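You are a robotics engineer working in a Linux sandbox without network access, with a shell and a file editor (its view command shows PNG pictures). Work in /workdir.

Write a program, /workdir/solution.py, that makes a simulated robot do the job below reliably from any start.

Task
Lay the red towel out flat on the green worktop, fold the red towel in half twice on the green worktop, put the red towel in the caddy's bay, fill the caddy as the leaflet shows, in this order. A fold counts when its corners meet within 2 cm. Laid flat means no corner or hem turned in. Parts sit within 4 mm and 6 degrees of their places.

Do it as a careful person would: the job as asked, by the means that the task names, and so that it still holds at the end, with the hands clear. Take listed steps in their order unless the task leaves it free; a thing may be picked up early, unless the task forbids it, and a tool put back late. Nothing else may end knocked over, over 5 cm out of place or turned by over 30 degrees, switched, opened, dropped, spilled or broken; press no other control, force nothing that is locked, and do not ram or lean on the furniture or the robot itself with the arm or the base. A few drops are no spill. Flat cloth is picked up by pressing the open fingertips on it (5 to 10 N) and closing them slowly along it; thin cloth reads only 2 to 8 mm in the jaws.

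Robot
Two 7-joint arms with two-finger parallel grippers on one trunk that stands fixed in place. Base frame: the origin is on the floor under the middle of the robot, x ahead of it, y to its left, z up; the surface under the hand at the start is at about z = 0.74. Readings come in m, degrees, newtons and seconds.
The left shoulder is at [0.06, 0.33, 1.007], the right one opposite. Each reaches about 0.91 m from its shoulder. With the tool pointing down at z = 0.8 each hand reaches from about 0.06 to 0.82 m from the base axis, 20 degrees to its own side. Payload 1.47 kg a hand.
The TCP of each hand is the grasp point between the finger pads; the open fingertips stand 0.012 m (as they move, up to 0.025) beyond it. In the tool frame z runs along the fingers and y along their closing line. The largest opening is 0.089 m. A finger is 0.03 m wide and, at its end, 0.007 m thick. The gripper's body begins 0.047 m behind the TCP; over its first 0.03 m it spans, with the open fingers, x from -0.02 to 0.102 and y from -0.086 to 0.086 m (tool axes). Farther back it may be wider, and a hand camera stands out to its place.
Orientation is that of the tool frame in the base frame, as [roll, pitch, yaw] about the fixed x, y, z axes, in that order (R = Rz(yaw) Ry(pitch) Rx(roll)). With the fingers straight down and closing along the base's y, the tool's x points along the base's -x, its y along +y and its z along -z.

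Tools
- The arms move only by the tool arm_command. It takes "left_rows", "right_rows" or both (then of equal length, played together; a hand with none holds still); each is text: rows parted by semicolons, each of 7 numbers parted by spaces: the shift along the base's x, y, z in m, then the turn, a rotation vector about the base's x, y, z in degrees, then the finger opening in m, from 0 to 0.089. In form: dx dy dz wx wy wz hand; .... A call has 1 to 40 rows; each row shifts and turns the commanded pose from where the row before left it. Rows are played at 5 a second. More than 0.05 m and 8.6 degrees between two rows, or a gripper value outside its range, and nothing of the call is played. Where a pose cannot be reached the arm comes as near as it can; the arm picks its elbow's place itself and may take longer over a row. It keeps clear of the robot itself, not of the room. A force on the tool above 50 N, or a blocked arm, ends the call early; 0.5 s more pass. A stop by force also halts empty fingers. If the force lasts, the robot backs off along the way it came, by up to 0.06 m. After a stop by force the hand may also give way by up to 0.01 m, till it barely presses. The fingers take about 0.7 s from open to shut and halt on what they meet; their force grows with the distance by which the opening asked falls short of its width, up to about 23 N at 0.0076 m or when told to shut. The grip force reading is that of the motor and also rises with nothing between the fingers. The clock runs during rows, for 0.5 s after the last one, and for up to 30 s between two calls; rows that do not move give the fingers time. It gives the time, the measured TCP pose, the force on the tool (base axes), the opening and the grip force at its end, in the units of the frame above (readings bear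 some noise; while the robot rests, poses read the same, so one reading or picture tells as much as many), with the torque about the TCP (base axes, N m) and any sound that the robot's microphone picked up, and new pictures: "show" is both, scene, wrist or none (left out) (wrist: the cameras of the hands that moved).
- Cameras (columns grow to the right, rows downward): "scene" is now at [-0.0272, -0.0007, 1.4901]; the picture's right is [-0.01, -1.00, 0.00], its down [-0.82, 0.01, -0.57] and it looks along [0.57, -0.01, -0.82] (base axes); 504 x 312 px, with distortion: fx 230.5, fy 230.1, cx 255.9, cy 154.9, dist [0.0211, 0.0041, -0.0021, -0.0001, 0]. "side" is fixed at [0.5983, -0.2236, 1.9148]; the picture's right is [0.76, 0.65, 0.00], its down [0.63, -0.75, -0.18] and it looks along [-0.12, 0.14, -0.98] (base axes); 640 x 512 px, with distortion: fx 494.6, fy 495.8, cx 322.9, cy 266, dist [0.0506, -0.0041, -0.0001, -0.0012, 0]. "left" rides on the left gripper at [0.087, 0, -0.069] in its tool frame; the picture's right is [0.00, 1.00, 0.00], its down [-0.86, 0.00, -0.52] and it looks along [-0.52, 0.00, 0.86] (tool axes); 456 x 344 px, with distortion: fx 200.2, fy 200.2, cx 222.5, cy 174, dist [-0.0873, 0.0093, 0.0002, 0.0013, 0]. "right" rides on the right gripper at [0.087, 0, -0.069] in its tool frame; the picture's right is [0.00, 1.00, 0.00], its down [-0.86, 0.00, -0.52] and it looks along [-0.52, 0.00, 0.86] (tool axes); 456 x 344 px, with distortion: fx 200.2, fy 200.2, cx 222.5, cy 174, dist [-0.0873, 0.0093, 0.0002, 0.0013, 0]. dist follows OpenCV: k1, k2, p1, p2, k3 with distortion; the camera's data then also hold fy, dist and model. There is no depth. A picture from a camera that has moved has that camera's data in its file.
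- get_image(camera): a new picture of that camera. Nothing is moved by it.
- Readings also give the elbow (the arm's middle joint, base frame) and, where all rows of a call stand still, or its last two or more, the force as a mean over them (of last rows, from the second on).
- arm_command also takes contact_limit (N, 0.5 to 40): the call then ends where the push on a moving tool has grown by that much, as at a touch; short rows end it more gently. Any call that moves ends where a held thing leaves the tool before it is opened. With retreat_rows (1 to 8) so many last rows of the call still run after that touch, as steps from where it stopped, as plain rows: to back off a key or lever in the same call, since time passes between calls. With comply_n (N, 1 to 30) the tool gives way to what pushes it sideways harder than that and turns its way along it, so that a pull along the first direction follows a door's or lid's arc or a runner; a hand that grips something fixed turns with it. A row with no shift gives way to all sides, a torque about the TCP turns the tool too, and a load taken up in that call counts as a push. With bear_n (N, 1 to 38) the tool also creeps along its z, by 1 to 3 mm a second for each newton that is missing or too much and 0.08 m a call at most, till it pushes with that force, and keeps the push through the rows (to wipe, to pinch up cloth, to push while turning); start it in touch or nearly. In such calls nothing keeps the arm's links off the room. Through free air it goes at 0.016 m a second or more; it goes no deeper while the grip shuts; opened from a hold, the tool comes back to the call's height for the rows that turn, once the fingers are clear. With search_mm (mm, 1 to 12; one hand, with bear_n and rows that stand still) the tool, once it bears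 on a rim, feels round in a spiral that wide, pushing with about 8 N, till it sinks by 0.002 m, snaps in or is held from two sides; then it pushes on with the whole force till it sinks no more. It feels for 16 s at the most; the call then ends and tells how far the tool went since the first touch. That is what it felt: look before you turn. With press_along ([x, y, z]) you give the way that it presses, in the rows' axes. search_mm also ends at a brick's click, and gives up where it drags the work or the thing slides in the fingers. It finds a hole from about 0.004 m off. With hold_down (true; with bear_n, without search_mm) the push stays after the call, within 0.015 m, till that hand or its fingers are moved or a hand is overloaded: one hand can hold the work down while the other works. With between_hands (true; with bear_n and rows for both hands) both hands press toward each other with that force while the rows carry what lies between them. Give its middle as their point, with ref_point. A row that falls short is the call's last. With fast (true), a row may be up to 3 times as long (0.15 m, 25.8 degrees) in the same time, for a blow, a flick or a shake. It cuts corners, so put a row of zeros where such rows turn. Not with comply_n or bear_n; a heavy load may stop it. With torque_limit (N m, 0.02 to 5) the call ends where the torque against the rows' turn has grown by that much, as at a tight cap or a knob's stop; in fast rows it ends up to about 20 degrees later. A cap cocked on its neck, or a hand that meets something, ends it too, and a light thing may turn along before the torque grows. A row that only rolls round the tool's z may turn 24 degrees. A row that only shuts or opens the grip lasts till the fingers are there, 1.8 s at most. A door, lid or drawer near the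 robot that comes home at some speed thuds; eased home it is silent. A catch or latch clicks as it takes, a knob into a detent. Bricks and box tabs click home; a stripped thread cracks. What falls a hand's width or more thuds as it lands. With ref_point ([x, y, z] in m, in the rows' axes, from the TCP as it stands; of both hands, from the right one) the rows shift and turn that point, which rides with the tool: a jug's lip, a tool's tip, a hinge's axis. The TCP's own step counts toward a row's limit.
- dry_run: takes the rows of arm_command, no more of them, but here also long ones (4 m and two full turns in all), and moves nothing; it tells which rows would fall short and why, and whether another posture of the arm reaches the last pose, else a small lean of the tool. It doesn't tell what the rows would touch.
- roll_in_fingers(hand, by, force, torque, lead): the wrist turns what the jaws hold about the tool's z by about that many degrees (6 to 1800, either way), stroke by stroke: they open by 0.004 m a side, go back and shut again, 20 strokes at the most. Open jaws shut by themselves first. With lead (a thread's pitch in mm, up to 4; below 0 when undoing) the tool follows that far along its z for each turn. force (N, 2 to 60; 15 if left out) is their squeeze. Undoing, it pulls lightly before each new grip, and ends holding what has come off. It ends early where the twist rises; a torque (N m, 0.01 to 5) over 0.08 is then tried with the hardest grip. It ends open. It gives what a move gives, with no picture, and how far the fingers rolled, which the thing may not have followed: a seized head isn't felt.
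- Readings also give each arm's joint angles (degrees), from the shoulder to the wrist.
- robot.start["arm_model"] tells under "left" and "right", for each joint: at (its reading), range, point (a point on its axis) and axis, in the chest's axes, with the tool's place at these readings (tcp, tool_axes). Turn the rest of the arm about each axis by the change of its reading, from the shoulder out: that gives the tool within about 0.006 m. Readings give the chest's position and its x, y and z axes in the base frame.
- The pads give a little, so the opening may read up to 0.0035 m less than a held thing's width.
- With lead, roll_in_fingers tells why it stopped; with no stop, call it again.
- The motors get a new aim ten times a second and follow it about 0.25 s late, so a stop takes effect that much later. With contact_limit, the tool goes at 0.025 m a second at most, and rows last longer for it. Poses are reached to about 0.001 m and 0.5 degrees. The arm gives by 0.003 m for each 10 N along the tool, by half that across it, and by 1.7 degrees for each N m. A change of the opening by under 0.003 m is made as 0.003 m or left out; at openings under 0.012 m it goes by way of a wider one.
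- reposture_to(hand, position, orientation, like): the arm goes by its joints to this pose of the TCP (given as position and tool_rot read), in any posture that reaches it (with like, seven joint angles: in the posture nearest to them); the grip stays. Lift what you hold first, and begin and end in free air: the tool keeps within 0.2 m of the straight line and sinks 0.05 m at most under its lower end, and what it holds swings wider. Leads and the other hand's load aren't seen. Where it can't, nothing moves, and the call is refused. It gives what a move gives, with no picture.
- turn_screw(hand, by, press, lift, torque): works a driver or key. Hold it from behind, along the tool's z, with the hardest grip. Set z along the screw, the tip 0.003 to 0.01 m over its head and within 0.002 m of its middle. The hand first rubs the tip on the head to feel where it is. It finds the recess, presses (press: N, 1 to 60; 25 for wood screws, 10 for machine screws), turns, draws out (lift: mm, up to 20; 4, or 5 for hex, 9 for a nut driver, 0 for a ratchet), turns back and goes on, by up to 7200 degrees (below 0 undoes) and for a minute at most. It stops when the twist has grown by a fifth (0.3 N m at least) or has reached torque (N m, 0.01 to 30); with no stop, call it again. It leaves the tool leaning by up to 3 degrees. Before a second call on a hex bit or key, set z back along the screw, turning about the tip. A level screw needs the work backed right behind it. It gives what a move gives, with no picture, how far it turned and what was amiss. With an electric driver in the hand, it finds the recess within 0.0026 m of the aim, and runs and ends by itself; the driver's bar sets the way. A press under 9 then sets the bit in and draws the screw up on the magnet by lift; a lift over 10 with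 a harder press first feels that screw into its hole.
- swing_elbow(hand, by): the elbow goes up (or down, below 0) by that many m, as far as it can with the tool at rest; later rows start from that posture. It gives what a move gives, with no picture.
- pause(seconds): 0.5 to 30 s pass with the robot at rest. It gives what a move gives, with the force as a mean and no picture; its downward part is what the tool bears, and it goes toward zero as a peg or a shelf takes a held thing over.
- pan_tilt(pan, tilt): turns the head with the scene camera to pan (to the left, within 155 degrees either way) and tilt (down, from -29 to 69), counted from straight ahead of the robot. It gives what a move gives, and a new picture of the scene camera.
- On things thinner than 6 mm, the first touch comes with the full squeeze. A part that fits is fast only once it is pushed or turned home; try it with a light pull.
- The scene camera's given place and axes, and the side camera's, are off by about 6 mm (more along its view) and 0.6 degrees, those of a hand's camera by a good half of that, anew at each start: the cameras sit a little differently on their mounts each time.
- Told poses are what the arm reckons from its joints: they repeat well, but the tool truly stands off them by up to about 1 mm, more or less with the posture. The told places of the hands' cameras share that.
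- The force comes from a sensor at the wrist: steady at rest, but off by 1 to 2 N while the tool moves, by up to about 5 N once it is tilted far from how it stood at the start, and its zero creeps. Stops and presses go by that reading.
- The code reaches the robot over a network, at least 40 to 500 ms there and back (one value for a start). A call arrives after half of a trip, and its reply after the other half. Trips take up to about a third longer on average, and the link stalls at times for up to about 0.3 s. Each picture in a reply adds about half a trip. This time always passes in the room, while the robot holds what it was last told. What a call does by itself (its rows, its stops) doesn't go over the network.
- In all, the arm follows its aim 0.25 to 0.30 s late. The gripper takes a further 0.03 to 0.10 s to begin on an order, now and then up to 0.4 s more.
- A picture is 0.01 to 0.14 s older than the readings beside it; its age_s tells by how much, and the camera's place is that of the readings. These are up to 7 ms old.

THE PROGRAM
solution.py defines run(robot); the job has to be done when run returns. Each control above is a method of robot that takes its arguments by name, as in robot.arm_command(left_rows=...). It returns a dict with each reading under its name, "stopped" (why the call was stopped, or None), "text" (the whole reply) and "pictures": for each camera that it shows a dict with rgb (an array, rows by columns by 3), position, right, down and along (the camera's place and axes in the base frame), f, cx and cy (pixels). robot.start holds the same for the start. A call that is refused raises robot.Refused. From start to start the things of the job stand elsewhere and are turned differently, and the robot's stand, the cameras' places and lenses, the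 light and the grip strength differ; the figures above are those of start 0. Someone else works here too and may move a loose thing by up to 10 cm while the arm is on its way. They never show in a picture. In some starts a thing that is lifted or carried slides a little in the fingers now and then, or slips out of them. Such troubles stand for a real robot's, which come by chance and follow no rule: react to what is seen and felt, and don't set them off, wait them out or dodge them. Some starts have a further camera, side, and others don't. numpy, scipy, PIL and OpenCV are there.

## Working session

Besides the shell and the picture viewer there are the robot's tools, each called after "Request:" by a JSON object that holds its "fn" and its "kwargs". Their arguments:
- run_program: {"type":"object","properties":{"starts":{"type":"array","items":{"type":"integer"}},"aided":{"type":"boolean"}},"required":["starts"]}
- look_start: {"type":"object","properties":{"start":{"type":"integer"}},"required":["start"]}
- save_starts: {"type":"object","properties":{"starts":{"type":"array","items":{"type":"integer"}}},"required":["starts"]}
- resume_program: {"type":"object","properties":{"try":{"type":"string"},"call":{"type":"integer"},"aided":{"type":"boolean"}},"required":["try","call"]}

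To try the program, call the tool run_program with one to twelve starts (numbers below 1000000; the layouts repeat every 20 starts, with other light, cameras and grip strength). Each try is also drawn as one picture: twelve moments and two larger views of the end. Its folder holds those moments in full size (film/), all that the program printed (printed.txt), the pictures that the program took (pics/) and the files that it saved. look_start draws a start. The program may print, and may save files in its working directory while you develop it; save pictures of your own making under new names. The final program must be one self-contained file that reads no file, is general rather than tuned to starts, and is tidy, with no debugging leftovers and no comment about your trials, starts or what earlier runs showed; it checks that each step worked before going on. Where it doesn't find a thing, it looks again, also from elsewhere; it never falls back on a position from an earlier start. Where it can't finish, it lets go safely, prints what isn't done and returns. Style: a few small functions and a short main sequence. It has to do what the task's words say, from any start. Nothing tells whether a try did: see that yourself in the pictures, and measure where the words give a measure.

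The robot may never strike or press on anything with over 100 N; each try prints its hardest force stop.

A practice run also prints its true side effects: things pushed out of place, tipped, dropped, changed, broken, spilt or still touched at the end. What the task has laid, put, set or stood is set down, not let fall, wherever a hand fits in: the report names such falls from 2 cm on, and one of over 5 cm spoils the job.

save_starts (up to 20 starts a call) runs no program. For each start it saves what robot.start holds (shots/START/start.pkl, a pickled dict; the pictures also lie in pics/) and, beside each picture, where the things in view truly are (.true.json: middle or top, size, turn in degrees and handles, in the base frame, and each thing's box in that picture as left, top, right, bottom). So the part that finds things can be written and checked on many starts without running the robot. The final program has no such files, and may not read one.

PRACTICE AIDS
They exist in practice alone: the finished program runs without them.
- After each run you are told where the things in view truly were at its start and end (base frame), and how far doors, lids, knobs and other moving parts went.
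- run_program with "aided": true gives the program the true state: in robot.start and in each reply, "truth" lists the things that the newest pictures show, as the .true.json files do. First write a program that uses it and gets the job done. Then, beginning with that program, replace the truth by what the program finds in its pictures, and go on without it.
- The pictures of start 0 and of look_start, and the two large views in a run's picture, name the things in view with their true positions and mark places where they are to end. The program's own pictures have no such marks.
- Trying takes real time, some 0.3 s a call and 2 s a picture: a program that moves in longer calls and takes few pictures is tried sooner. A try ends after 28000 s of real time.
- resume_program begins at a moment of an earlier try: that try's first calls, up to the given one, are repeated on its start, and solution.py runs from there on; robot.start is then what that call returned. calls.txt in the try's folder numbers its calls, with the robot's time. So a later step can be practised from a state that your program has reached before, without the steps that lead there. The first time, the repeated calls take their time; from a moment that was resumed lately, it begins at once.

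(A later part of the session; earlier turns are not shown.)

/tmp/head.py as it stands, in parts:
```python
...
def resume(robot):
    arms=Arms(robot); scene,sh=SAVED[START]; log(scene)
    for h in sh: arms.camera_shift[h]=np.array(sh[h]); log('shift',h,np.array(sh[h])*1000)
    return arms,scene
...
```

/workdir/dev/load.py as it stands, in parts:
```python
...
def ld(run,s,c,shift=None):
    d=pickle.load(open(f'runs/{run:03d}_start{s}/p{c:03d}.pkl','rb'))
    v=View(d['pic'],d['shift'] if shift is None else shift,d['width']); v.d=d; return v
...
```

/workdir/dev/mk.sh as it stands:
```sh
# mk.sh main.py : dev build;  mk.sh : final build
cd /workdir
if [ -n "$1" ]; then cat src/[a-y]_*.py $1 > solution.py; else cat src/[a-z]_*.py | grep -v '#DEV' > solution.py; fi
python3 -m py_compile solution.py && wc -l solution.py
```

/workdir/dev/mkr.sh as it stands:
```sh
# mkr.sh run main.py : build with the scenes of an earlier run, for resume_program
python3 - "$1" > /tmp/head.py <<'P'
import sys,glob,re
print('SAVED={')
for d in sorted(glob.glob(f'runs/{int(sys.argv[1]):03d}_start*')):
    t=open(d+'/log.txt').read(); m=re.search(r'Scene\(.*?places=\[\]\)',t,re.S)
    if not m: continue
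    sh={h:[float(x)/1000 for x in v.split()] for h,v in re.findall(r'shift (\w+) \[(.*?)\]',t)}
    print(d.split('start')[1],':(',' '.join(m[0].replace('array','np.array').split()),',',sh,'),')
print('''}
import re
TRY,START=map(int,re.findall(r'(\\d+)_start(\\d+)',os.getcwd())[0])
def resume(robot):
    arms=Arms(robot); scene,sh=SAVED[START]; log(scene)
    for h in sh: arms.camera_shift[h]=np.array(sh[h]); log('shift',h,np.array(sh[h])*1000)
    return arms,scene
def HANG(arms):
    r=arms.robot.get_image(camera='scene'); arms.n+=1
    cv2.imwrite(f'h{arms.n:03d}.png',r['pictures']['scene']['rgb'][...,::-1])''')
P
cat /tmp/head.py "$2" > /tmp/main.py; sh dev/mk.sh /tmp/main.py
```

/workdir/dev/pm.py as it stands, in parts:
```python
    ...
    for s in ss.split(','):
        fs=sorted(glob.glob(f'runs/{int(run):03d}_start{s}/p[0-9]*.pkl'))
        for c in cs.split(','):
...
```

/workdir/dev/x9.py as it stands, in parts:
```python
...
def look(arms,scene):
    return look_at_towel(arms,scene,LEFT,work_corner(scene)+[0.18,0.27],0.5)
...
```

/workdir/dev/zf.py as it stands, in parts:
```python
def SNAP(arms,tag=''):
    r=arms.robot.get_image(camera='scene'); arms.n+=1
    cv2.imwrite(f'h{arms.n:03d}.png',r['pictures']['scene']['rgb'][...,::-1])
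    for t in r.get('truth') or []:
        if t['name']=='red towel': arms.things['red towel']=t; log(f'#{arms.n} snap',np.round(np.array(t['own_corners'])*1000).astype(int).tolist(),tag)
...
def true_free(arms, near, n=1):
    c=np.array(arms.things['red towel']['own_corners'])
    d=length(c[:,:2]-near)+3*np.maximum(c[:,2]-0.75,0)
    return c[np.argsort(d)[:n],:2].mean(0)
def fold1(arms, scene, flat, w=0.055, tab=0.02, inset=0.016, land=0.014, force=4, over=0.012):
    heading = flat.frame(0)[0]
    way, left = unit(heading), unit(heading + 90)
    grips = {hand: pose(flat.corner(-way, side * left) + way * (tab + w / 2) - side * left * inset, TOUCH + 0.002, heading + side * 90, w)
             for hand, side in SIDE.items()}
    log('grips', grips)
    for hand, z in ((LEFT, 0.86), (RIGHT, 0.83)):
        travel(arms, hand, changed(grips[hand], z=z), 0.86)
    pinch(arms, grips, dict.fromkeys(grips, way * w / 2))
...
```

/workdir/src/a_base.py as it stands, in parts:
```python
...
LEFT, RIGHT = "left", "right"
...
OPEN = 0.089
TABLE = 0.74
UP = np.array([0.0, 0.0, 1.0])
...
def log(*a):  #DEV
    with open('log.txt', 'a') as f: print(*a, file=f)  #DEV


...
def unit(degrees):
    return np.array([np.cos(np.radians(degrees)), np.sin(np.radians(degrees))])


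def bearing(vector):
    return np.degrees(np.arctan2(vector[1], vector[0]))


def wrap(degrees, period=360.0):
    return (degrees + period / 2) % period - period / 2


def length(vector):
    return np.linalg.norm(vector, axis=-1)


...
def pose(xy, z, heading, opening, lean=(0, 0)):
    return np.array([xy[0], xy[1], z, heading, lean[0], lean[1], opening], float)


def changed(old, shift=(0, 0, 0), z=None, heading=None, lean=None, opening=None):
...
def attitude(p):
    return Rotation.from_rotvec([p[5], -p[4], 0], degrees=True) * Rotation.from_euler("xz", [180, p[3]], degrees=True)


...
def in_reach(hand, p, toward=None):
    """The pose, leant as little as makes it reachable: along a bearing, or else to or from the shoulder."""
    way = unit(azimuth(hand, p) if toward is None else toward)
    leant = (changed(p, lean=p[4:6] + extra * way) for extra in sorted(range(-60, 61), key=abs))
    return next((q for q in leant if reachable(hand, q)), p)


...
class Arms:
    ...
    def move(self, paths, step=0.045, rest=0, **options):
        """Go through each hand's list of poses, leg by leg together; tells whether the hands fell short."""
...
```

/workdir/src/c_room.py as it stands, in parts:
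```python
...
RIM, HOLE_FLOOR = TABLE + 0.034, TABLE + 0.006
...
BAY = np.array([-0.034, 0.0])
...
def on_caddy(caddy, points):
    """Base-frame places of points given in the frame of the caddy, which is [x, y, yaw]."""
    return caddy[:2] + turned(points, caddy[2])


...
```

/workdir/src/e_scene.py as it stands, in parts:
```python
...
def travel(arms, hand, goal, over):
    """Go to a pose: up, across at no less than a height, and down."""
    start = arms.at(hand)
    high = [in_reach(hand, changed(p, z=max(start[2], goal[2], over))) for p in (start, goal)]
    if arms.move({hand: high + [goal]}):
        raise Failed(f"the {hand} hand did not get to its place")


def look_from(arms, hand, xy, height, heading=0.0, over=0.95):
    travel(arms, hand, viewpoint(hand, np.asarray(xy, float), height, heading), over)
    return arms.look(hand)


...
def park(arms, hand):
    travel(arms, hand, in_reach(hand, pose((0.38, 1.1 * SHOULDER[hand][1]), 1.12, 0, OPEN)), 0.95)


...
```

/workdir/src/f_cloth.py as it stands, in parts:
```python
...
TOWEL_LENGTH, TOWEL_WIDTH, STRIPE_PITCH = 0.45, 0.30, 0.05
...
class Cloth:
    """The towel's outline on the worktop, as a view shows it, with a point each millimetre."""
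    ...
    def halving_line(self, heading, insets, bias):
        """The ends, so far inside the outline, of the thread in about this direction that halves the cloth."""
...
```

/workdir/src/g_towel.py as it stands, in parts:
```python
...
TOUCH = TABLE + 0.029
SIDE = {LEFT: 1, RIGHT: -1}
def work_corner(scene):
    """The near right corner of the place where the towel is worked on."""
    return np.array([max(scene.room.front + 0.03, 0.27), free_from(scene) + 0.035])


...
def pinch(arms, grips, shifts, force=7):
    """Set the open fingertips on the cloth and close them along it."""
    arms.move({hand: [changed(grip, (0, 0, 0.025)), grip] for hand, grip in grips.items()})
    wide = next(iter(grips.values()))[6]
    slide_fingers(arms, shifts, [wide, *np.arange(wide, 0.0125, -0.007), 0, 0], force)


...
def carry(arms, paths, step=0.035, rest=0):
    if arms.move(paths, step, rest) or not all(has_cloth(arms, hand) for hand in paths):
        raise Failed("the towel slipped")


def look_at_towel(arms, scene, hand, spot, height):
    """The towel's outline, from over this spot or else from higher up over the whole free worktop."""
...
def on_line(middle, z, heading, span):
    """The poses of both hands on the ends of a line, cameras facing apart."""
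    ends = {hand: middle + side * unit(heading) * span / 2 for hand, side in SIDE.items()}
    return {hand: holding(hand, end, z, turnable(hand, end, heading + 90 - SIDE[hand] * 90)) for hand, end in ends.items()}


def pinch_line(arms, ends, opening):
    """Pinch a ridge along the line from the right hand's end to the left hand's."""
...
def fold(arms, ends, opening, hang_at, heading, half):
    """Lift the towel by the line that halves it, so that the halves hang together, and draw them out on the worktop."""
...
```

View /workdir/view/a.png

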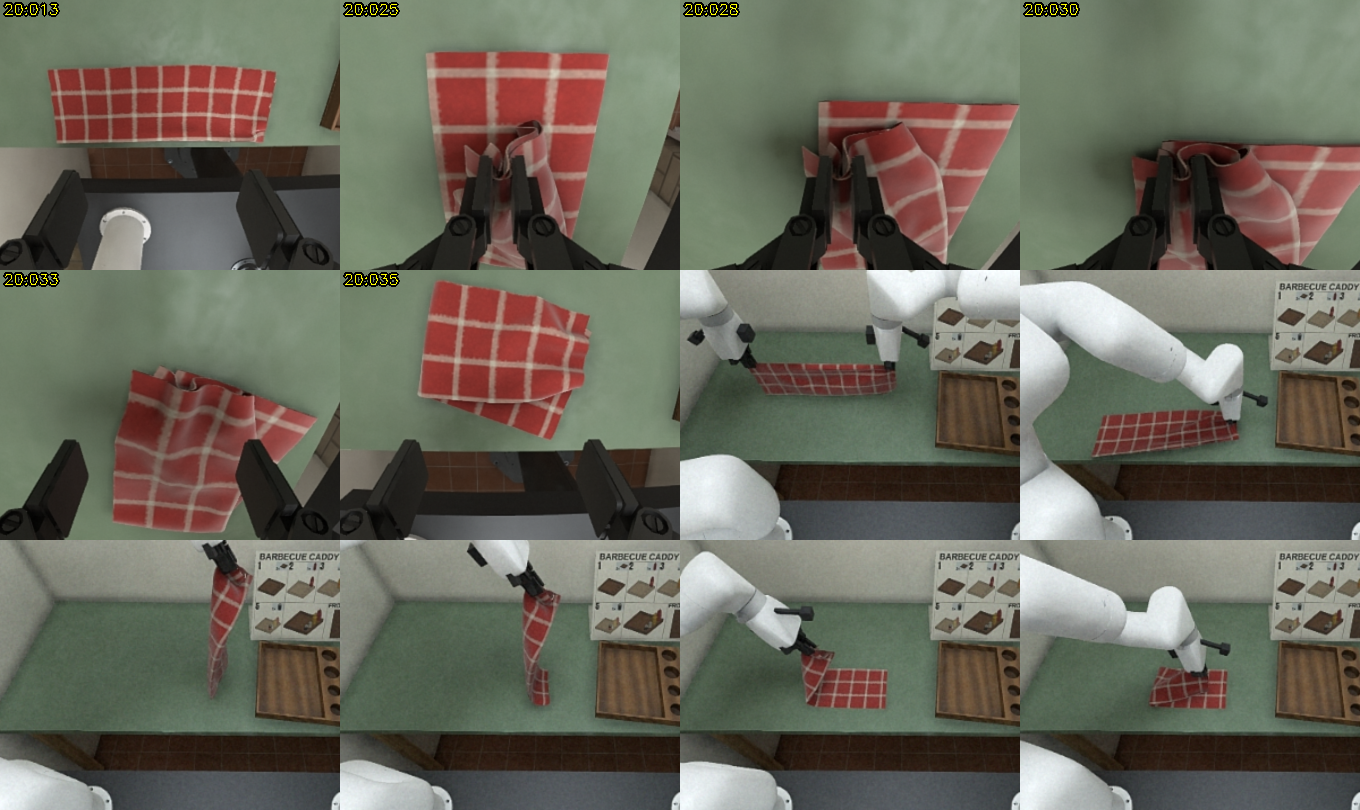

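```bash
cd /workdir; python3 dev/t22.py 31 20 23 24 25 26 28 30 32 34 35 | grep -v "stack [ipm]" | cut -c1-210
```

```text
== 20 order 0321 F1 bottom-top near [-4.  5.] far [-5.  3.] pinch off outer -5.4 inner -0.8 w [['0.0036', '0.0104']]
  snap           x[-11, -11, 7, 13] y[-7, 11, 0, -4] z[36, 20, 41, 42] max 35
  stack 0.075    x[-14, 15, -1, 0] y[-6, 12, -1, -3] z[1, 1, 5, 7] max 34
== 23 order 2103 F1 bottom-top near [7. 6.] far [5. 5.] pinch off outer -0.2 inner -6.3 w [['0.0036', '0.0112'], ['0.004', '0.004']]
  snap           x[-5, -3, -5, 14] y[-9, -2, 17, -5] z[38, 38, 8, 41] max 43
  stack 0.065    x[-13, -7, 25, -4] y[-10, -2, 16, -3] z[1, 2, 1, 3] max 46
== 24 order 2103 F1 bottom-top near [23.  5.] far [22. 16.] pinch off outer 0.4 inner -21.7 w [['0.0081', '0.0043'], ['0.004', '0.0043']]
  snap           x[-7, -7, 19, -5] y[-13, -10, 29, -7] z[41, 52, 1, 36] max 69
  stack 0.075    x[-13, -23, 39, -3] y[-10, -5, 25, -8] z[3, 3, 1, 2] max 68
== 25 order 2103 F1 bottom-top near [9. 3.] far [12.  6.] pinch off outer 0.2 inner -10.2 w [['0.0043', '0.0052']]
  snap           x[-5, -5, 4, 7] y[-12, 2, 9, 0] z[54, 51, 20, 40] max 40
  stack 0.088    x[-16, -13, 23, 7] y[-10, -2, 11, 3] z[1, 3, 1, 4] max 44
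== 26 order 0321 F1 bottom-top near [-3.  2.] far [-1.  3.] pinch off outer -1.9 inner -0.1 w [['0.0056', '0.0119']]
  snap           x[-8, -5, 3, 11] y[-5, 7, 4, -8] z[38, 21, 20, 40] max 29
  stack 0.065    x[-25, 10, 15, -1] y[-8, 7, 5, -6] z[1, 1, 2, 6] max 42
== 28 order 0321 F1 bottom-top near [-7.  6.] far [-7.  1.] pinch off outer -3.3 inner 3.4 w [['0.004', '0.0036']]
  snap           x[-6, -12, 8, 10] y[-2, 14, -4, -9] z[41, 7, 37, 38] max 44
  stack 0.075    x[-27, 26, -1, 1] y[-8, 16, -2, -6] z[2, 1, 3, 5] max 58
== 30 order 0321 F1 bottom-top near [-4.  6.] far [-4.  5.] pinch off outer -0.1 inner 3.9 w [['0.0036', '0.0108'], ['0.004', '0.004']]
  snap           x[-7, -10, 5, 12] y[-8, 14, 4, -8] z[37, 20, 22, 42] max 38
  stack 0.065    x[-17, 9, 13, -3] y[-7, 12, 4, -7] z[1, 1, 4, 6] max 32
== 32 order 0321 F1 bottom-top near [-5.  7.] far [-4.  4.] pinch off outer -0.6 inner 3.9 w [['0.0036', '0.0036'], ['0.0036', '0.0036']]
  snap           x[-10, -15, 10, 16] y[-9, 15, -2, -6] z[38, 6, 41, 45] max 54
  stack 0.075    x[-20, 27, -4, -2] y[-9, 17, -3, -5] z[1, 1, 2, 4] max 53
== 34 order 2103 F1 bottom-top near [3. 4.] far [3. 4.] pinch off outer -3.7 inner -7.1 w [['0.004', '0.0076']]
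  snap           x[-3, -4, 5, 1] y[-6, 0, 10, -3] z[55, 48, 19, 39] max 40
  stack 0.088    x[-18, -9, 23, 5] y[-6, 1, 9, -3] z[1, 1, 1, 1] max 43
== 35 order 2103 F1 bottom-top near [7. 4.] far [13.  9.] pinch off outer 1.3 inner -8.8 w [['0.0036', '0.004'], ['0.004', '0.004']]
  snap           x[-4, -6, 3, 7] y[-10, 7, 9, -4] z[44, 20, 19, 37] max 32
  stack 0.065    x[-19, 7, 13, -3] y[-10, 7, 7, -4] z[4, 1, 3, 9] max 36
```

```bash
cd /workdir
python3 - <<'P'
s=open('dev/zf.py').read()
s=s[:s.index('def fold1(')]+'''
BAY_HALF = np.array([0.096, 0.135])
def bay_edge(caddy):
    across = 90 + wrap(caddy[2], 90)
    return on_caddy(caddy, BAY) + unit(across) * (abs(unit(across - caddy[2])) @ BAY_HALF), across
def fold1(arms, scene, flat, w=0.058, over=0.036):
    ends = flat.halving_line(90, (0.016, 0.016), 0)
    pinch_line(arms, ends, w)
    span, half = length(ends[1] - ends[0]), TOWEL_WIDTH / 2
    rim, across = bay_edge(scene.caddy)
    way = unit(across + 90)
    hang_at = rim + unit(across) * (span / 2 + 0.016 - over) - way * 0.135
    path = (0, half + 0.006), (0.015, half - 0.015), (half + 0.01, 0.025), (half + 0.04, 0.004)
    legs = [on_line(ends.mean(0), 0.83, bearing(ends[1] - ends[0]), span)]
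    legs += [on_line(hang_at + unit(across) * 0.06, TOUCH + half + 0.02, across, span)]
    legs += [on_line(hang_at + way * ahead, TOUCH + up, across, span - 0.002) for ahead, up in path]
    for leg in legs[1:]: leg[RIGHT][2] += RIM - TABLE
    carry(arms, {hand: [leg[hand] for leg in legs[:3]] for hand in SIDE}, 0.03, 3)
    SNAP(arms, 'hang')
    carry(arms, {hand: [leg[hand] for leg in legs[3:]] for hand in SIDE}, 0.025)
    SNAP(arms, 'laid')
    arms.move({hand: [changed(legs[-1][hand], way * 0.3 * w, opening=0.6 * w)] for hand in SIDE}, 0.006, 1)
    arms.move({hand: [changed(arms.at(hand), way * 0.01, z=0.9)] for hand in SIDE}, 0.025)
    travel(arms, LEFT, in_reach(LEFT, pose((scene.room.front + 0.15, 0.45), 1.12, 0, OPEN)), 0.95)
    look_from(arms, RIGHT, rim, 0.25)
    log('doubled')
def tips_at(xy, z, heading, lean, opening=0):
    p = pose(xy, z, heading, opening, lean * unit(heading + 90))
    return changed(p, -0.024 * attitude(p).apply(UP))
def take_end(arms, scene, lean=40):
    rim, across = bay_edge(scene.caddy)
    n, a = unit(across), unit(across - 90)
    c = np.array(arms.things['red towel']['own_corners']); c = c[np.argsort(c[:, 1])[:2], :2].mean(0)
    log('overhang', (rim - c) @ n)
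    spot = rim + a * ((c - rim) @ a - 0.073) - n * 0.006
    depth = (spot - c) @ n
    grip = tips_at(spot, RIM + 0.004, across - 90, lean)
    ready = changed(grip, (0, 0, -0.006), opening=0.075)
    travel(arms, RIGHT, changed(ready, (*(-0.035 * n), 0.03)), 0.88)
    arms.move({RIGHT: [changed(ready, -0.035 * n), ready]}, 0.01, contact_limit=5)
    arms.look(RIGHT)
    arms.move({RIGHT: [changed(grip, opening=0.03), grip]}, rest=2)
    arms.look(RIGHT)
    return depth
def fold2(arms, scene, depth, lean=40):
    rim, across = bay_edge(scene.caddy)
    n, a = unit(across), unit(across - 90)
    hang, half = TOWEL_LENGTH - 0.008 - depth, TOWEL_LENGTH / 2
    origin = rim + n * 0.11
    def at(s, z, ln): return in_reach(RIGHT, tips_at(origin + n * s, TABLE + z, across - 90, ln), across)
    carry(arms, {RIGHT: [at(-0.09, 0.15, 25), at(-0.01, hang + 0.012, 5)]}, 0.035, 3)
    SNAP(arms, 'hang')
    carry(arms, {RIGHT: [at(0.0, hang, 5), at(0.04, hang - 0.02, 5), at(half + 0.02, hang - half - 0.015, 5)]}, 0.025)
    SNAP(arms, 'laid')
    carry(arms, {RIGHT: [at(half - 0.06, 0.15, 10), at(0.09, 0.09, 12)]}, 0.02)
    arms.look(RIGHT); SNAP(arms)
    free = true_free(arms, origin + a * 0.075, 2)
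    spot = free - a * 0.073 + n * depth
    carry(arms, {RIGHT: [tips_at(spot + n * 0.008, TABLE + 0.045, across - 90, lean)]}, 0.012)
    arms.look(RIGHT)
    free = true_free(arms, free, 2)
    spot = free - a * 0.073 + n * depth
    goal = tips_at(spot, TABLE + 0.012, across - 90, lean)
    carry(arms, {RIGHT: [changed(goal, (0, 0, 0.012)), goal]}, 0.008)
    arms.look(RIGHT)
    arms.move({RIGHT: [changed(goal, (0, 0, 0.005), opening=0.02)]}, rest=2)
    arms.move({RIGHT: [changed(goal, (*(-n * 0.04), 0.005), opening=0.02), changed(goal, (*(-n * 0.05), 0.08), opening=0.02)]}, 0.012)
    look_from(arms, RIGHT, spot + n * 0.09, 0.28)
    log('stack')
'''
open('dev/zf.py','w').write(s)
P
cat > dev/m2.py <<'E'
def run(robot):
    arms,scene=resume(robot)
    try:
        flat=Cloth(arms.look(LEFT),scene)
        fold1(arms,scene,flat); fold2(arms,scene,take_end(arms,scene))
    except Failed as e: print(e); log('FAILED',e)
E
cat dev/zf.py dev/m2.py > dev/r2.py; sh dev/mkr.sh 31 dev/r2.py
```

```text
1215 solution.py
```

Request:
{"fn": "resume_program", "kwargs": {"try": "031_start20", "call": 45, "aided": true}}

```text
start 20: the program ran to its end; ended at 216 s after 34 calls; force stops 0; side effects: none; picture: runs/035_start20/film.png
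truly, at the start (base frame, m): red towel middle [0.486, 0.391, 0.755], its own corners [[0.424, 0.437, 0.741], [0.395, 0.29, 0.742], [0.565, 0.272, 0.741], [0.647, 0.469, 0.741]], 37% lying open; green worktop top [0.56, 0.0, 0.74], turned 90.0 degrees; caddy's bay top [0.453, -0.216, 0.746], turned -96.0 degrees; barbecue caddy middle [0.45, -0.25, 0.757], turned -96.0 degrees; ketchup bottle middle [0.454, -0.467, 0.818], turned -83.0 degrees; mustard bottle middle [0.458, -0.546, 0.818], turned -80.0 degrees; salt pot middle [0.379, -0.552, 0.781], turned 153.0 degrees; pepper pot middle [0.361, -0.473, 0.781], turned -17.0 degrees; leaflet middle [0.729, -0.312, 0.873], turned -90.0 degrees
truly, at the end (base frame, m): red towel middle [0.467, 0.125, 0.748], its own corners [[0.434, 0.181, 0.743], [0.467, 0.061, 0.745], [0.423, -0.007, 0.741], [0.452, 0.009, 0.741]], 35% lying open; green worktop top [0.56, 0.0, 0.74], turned 90.0 degrees; caddy's bay top [0.453, -0.216, 0.746], turned -96.0 degrees; barbecue caddy middle [0.45, -0.25, 0.757], turned -96.0 degrees; ketchup bottle middle [0.454, -0.467, 0.818], turned -83.0 degrees; mustard bottle middle [0.458, -0.546, 0.818], turned -80.0 degrees; salt pot middle [0.379, -0.552, 0.781], turned 153.0 degrees; pepper pot middle [0.361, -0.473, 0.781], turned -17.0 degrees
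```

```bash
cd /workdir; sed 's/ j\[[^]]*\]//g' runs/035_start20/log.txt | cut -c1-200| tail -n +6; ls runs/035_start20 | tr '\n' ' '
```

```text
#3 t=141.9 (4.0) R [0.462 0.034 0.83 ] [-90   0   0] F[0.1, 0.2, 0.2] w0.0577 
#4 t=143.7 (1.8) L [0.465 0.438 0.771] [89  0  0] F[-0.3, -0.1, 0.0] w0.0571 R [0.463 0.036 0.771] [-90   0   0] F[-0.3, 0.1, 0.6] w0.058 
#5 t=152.9 (9.2) L [0.467 0.439 0.766] [89  0  0] F[-1.4, 0.4, 6.1] w0.0025 R [0.463 0.037 0.767] [-90   1   0] F[-0.7, 0.8, 6.4] w0.0053 
#6 t=157.5 (4.6) L [0.629 0.243 0.922] [84  0  0] F[-0.2, -0.3, 0.1] w0.0025 R [ 0.59  -0.158  0.955] [-96  -1   0] F[-0.2, 0.2, 0.4] w0.0025 
#7 snap [[608, -184, 814], [626, -180, 808], [634, 242, 764], [626, 242, 767]] hang
#8 t=161.5 (4.0) L [0.443 0.263 0.773] [84  0  0] F[0.0, -0.6, 1.5] w0.0025 R [ 0.4   -0.136  0.806] [-96   0   0] F[-0.6, 0.4, 0.5] w0.0025 
#9 snap [[512, -161, 760], [526, -162, 763], [573, 259, 741], [559, 260, 741]] laid
#10 t=164.2 (2.7) L [0.425 0.265 0.773] [84  0  0] F[-0.2, -0.2, -0.1] w0.0347 R [ 0.384 -0.134  0.807] [-96   0   0] F[-0.1, 0.1, 0.4] w0.0353 
#11 t=166.4 (2.2) L [0.414 0.267 0.9  ] [84  0  0] F[-0.5, 0.0, 0.0] w0.0347 R [ 0.374 -0.133  0.9  ] [-96   0   0] F[-0.7, -0.1, -0.1] w0.0353 
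#12 t=170.8 (4.4) L [0.42 0.45 1.12] [0 0 0] F[-0.2, -0.3, 0.3] w0.0888 
#13 t=175.6 (4.8) R [ 0.379 -0.122  0.895] [ 0 20  0] F[-0.2, 0.3, 1.3] w0.0888 
#14 look right [[513, -150, 751], [529, -154, 756], [572, 258, 741], [559, 260, 741]] 0.48
doubled
overhang 0.022581142756057312
#15 t=179.4 (3.8) R [ 0.445 -0.178  0.82 ] [-6  5 40] F[-0.2, 0.4, 0.1] w0.0753 
#16 t=183.1 (3.7) R [ 0.448 -0.144  0.791] [-6  4 40] F[-0.2, 0.4, -0.1] w0.0753 
#17 look right [[513, -150, 751], [529, -154, 756], [572, 258, 741], [559, 260, 741]] 0.48
#18 t=185.9 (2.8) R [ 0.449 -0.144  0.796] [-6  4 40] F[-0.1, -0.9, 0.0] w0.0025 
#19 look right [[508, -148, 749], [514, -158, 754], [572, 257, 741], [559, 259, 741]] 0.47
#20 t=190.8 (4.9) R [ 0.467 -0.025  1.201] [-6  0  5] F[-0.3, -0.2, 0.0] w0.0025 
#21 snap [[460, -32, 1025], [480, -83, 1117], [442, 9, 752], [456, 16, 741]] hang
#22 t=195.9 (5.1) R [0.494 0.229 0.95 ] [-6  1  7] F[-0.2, -0.2, 0.1] w0.0025 
#23 snap [[485, 202, 770], [513, 171, 868], [423, -7, 741], [452, 9, 741]] laid
#24 t=199.6 (3.7) R [0.477 0.071 0.854] [-6  1 12] F[-0.1, 0.3, 0.1] w0.0025 
#25 look right [[437, 180, 752], [478, 77, 744], [423, -7, 741], [452, 9, 741]] 0.32
#26 snap [[437, 180, 752], [479, 77, 744], [423, -7, 741], [452, 9, 741]] 
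#27 t=203.7 (4.1) R [0.394 0.059 0.802] [-6  4 39] F[0.1, 0.5, -0.1] w0.0025 
#28 look right [[438, 181, 744], [462, 65, 744], [423, -7, 741], [452, 9, 741]] 0.34
#29 t=206.6 (2.9) R [0.384 0.046 0.77 ] [-6  4 40] F[-0.1, 0.4, 0.3] w0.0025 
#30 look right [[434, 181, 743], [462, 60, 744], [423, -7, 741], [452, 9, 741]] 0.35
#31 t=208.9 (2.3) R [0.384 0.046 0.776] [-6  4 40] F[0.0, 0.5, -0.2] w0.0204 
#32 t=212.1 (3.2) R [ 0.379 -0.004  0.85 ] [-6  4 40] F[-0.1, 0.4, 0.3] w0.0204 
#33 t=215.5 (3.4) R [0.314 0.151 0.925] [ 0 20  0] F[-0.2, -0.4, 0.8] w0.0885 
#34 look right [[434, 181, 743], [467, 61, 745], [423, -7, 741], [452, 9, 741]] 0.35
stack
calls.txt film film.png h007.png h009.png h021.png h023.png h026.png log.txt p001.pkl p014.pkl p017.pkl p019.pkl p025.pkl p028.pkl p030.pkl p034.pkl pics printed.txt solution.py 
```

```bash
cd /workdir; cat > dev/mm.py <<'E'
# mm.py run start cols calls : hand pictures (pNNN) and scene snaps (hNNN) in one sheet
import sys,os,pickle,cv2,numpy as np
ims=[]; cols=int(sys.argv[1])
for spec in sys.argv[2:]:
    run,ss,cs=spec.split(':')
    for s in ss.split(','):
      for c in cs.split(','):
        d=f'runs/{int(run):03d}_start{s}/'; c=int(c)
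        if os.path.exists(d+f'p{c:03d}.pkl'): im=pickle.load(open(d+f'p{c:03d}.pkl','rb'))['pic']['rgb'][30:300,60:400,::-1].copy()
        elif os.path.exists(d+f'h{c:03d}.png'): im=cv2.resize(cv2.imread(d+f'h{c:03d}.png')[50:265,120:390],(340,270),interpolation=cv2.INTER_CUBIC)
        else: im=np.zeros((270,340,3),np.uint8)
        cv2.putText(im,f'{s}:{c}',(3,14),0,0.5,(0,255,255),1); ims.append(im)
while len(ims)%cols: ims.append(ims[0]*0)
cv2.imwrite('view/a.png',np.vstack([np.hstack(ims[i:i+cols]) for i in range(0,len(ims),cols)]))
E
python3 dev/mm.py 4 35:20:7,9,14,17,19,21,23,34
```

```text
(no output)
```

View /workdir/view/a.png

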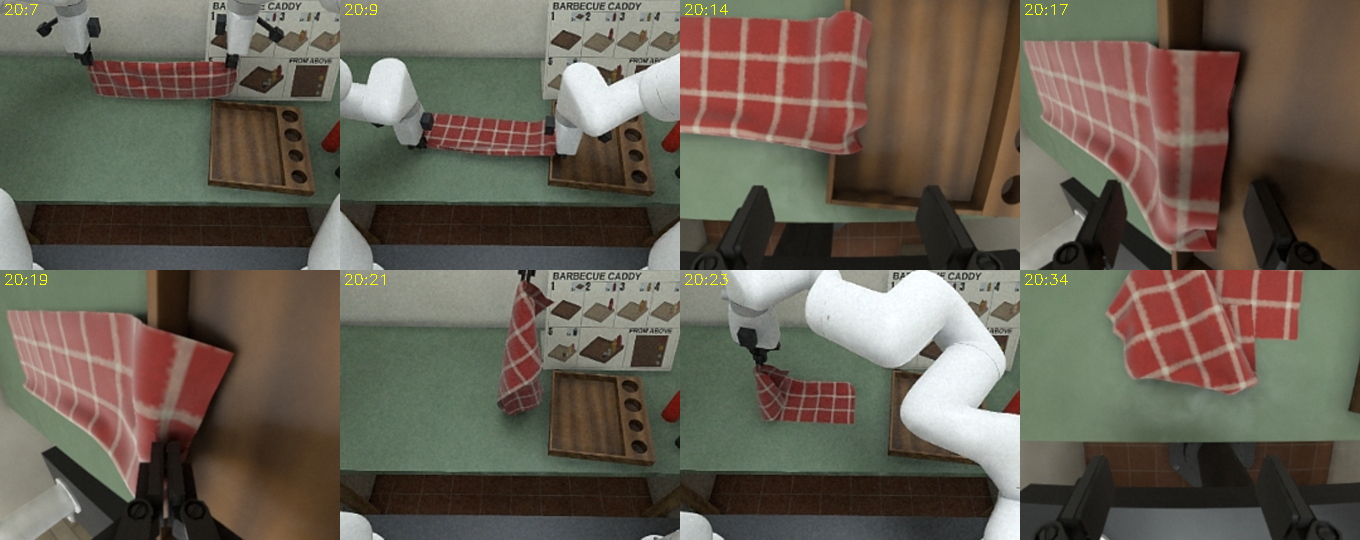

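```bash
cd /workdir; sed -n '1,2p;44,47p;56,60p' runs/034_start20/calls.txt; wc -l runs/034_start20/calls.txt
cp dev/zf.py dev/zf_rim.py
python3 - <<'P'
s=open('dev/zf.py').read()
s=s[:s.index('BAY_HALF')]+'''
def fold1(arms, scene, flat, w=0.058, bias=0.0):
    corner = work_corner(scene)
    fold(arms, flat.halving_line(90, (0.016, 0.016), bias), w, corner + [0.21, TOWEL_LENGTH / 2], 90, TOWEL_WIDTH / 2)
    park(arms, RIGHT)
    doubled = look_at_towel(arms, scene, LEFT, corner + [0.12, 0.22], 0.4)
    log('doubled')
    return doubled
def tips_at(xy, z, heading, lean, opening=0):
    p = pose(xy, z, heading, opening, lean * unit(heading + 90))
    return changed(p, -0.024 * attitude(p).apply(UP))
def fold2(arms, scene, strip, e=0.055, w=0.059, lean=45, bias=0.0, force=7):
    ends = strip.halving_line(0, (0.016, 0.016), bias)
    heading = bearing(ends[1] - ends[0])
    grip = pose(ends[0] + unit(heading) * (e - 0.016), TOUCH + 0.003, heading, w)
    travel(arms, LEFT, changed(grip, z=0.83), 0.86)
    pinch(arms, {LEFT: grip}, {LEFT: np.zeros(2)}, force)
    arms.look(LEFT)
    half = TOWEL_LENGTH / 2 - 0.03
    origin = work_corner(scene) + [0.03 + e, 0.0]
    def at(s, z, ln): return tips_at(origin + [0, s], TABLE + z, 0, -ln)
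    carry(arms, {LEFT: [changed(arms.at(LEFT), z=0.9), at(0, half + 0.015, 0)]}, 0.03, 3)
    SNAP(arms, 'hang'); arms.look(LEFT)
    carry(arms, {LEFT: [at(0.02, half - 0.01, lean / 2), at(0.08, half - 0.05, lean), at(half + 0.02, 0.03, lean), at(half + 0.06, 0.012, lean)]}, 0.025)
    SNAP(arms, 'laid'); arms.look(LEFT)
    here = arms.at(LEFT)
    arms.move({LEFT: [changed(here, (0, 0, 0.005), opening=0.022)]}, rest=2)
    arms.move({LEFT: [changed(here, (0, 0.04, 0.005), opening=0.022), changed(here, (0, 0.05, 0.08), opening=0.022)]}, 0.012)
    stack = look_at_towel(arms, scene, LEFT, origin + [0.02, 0.15], 0.28)
    log('stack')
    return stack
'''
open('dev/zf.py','w').write(s)
P
cat > dev/m2.py <<'E'
def run(robot):
    arms,scene=resume(robot)
    try:
        fold2(arms,scene,Cloth(arms.look(LEFT),scene))
    except Failed as e: print(e); log('FAILED',e)
E
cat dev/zf.py dev/m2.py > dev/r2.py; sh dev/mkr.sh 31 dev/r2.py
```

```text
1 3.4 s arm_command
2 8.8 s reposture_to
44 130.5 s arm_command
45 130.9 s get_image
46 131.6 s get_image
47 137.6 s arm_command
56 172.5 s arm_command
57 176.9 s arm_command
58 177.3 s get_image
59 182.6 s arm_command
60 184.0 s arm_command
80 runs/034_start20/calls.txt
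1177 solution.py
```

Request:
{"fn": "resume_program", "kwargs": {"try": "034_start20", "call": 58, "aided": true}}

```text
start 20: the program ran to its end; ended at 213 s after 15 calls; force stops 0; side effects: none; picture: runs/036_start20/film.png
truly, at the start (base frame, m): red towel middle [0.486, 0.391, 0.755], its own corners [[0.424, 0.437, 0.741], [0.395, 0.29, 0.742], [0.565, 0.272, 0.741], [0.647, 0.469, 0.741]], 37% lying open; green worktop top [0.56, 0.0, 0.74], turned 90.0 degrees; caddy's bay top [0.453, -0.216, 0.746], turned -96.0 degrees; barbecue caddy middle [0.45, -0.25, 0.757], turned -96.0 degrees; ketchup bottle middle [0.454, -0.467, 0.818], turned -83.0 degrees; mustard bottle middle [0.458, -0.546, 0.818], turned -80.0 degrees; salt pot middle [0.379, -0.552, 0.781], turned 153.0 degrees; pepper pot middle [0.361, -0.473, 0.781], turned -17.0 degrees; leaflet middle [0.729, -0.312, 0.873], turned -90.0 degrees
truly, at the end (base frame, m): red towel middle [0.401, 0.175, 0.744], its own corners [[0.45, 0.064, 0.741], [0.459, 0.064, 0.751], [0.477, 0.076, 0.741], [0.469, 0.07, 0.741]], 27% lying open; green worktop top [0.56, 0.0, 0.74], turned 90.0 degrees; caddy's bay top [0.453, -0.216, 0.746], turned -96.0 degrees; barbecue caddy middle [0.45, -0.25, 0.757], turned -96.0 degrees; ketchup bottle middle [0.454, -0.467, 0.818], turned -83.0 degrees; mustard bottle middle [0.458, -0.546, 0.818], turned -80.0 degrees; salt pot middle [0.379, -0.552, 0.781], turned 153.0 degrees; pepper pot middle [0.361, -0.473, 0.781], turned -17.0 degrees
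```

```bash
cd /workdir; sed 's/ j\[[^]]*\]//g' runs/036_start20/log.txt | cut -c1-200| tail -n +4; python3 dev/mm.py 4 36:20:$(ls runs/036_start20 | grep -o '^[ph][0-9][0-9][0-9]' | cut -c2- | sort | tr '\n' ',' | sed 's/,$//')
```

```text
#1 look left [[417, 16, 742], [431, 19, 742], [437, 455, 742], [433, 453, 741]] 0.5
#2 t=181.7 (4.4) L [0.345 0.236 0.831] [0 0 0] F[-0.1, -0.3, 0.0] w0.0591 
#3 t=183.1 (1.4) L [0.344 0.236 0.772] [-1  0  0] F[0.0, 0.0, 0.0] w0.0591 
#4 t=191.7 (8.6) L [0.346 0.236 0.767] [-1  0  0] F[0.8, 1.2, 4.7] w0.0056 
#5 look left [[415, 29, 743], [428, 32, 742], [434, 441, 742], [430, 438, 741]] 0.47
#6 t=196.6 (4.9) L [0.381 0.018 0.971] [0 0 0] F[-0.2, 0.0, -0.2] w0.0056 
#7 snap [[433, 35, 741], [445, 4, 741], [468, 36, 742], [454, 40, 741]] hang
#8 look left [[433, 35, 741], [445, 4, 741], [468, 36, 742], [454, 40, 741]] 0.06
#9 t=202.4 (5.8) L [0.383 0.29  0.769] [  0   0 -45] F[-0.6, 0.8, 0.8] w0.0039 
#10 snap [[450, 64, 741], [459, 65, 752], [477, 76, 741], [469, 70, 741]] laid
#11 look left [[450, 64, 741], [459, 65, 752], [477, 76, 741], [469, 70, 741]] 0.26
#12 t=205.3 (2.9) L [0.383 0.289 0.773] [  0   0 -45] F[-0.4, 1.3, 0.4] w0.0221 
#13 t=208.5 (3.2) L [0.384 0.339 0.85 ] [  0   0 -45] F[-0.4, 1.1, 0.4] w0.0221 
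#14 t=211.7 (3.2) L [0.321 0.166 0.925] [ 0 20  1] F[-0.1, 1.0, -0.2] w0.0888 
#15 look left [[450, 64, 741], [459, 64, 751], [477, 76, 741], [469, 70, 741]] 0.27
stack
```

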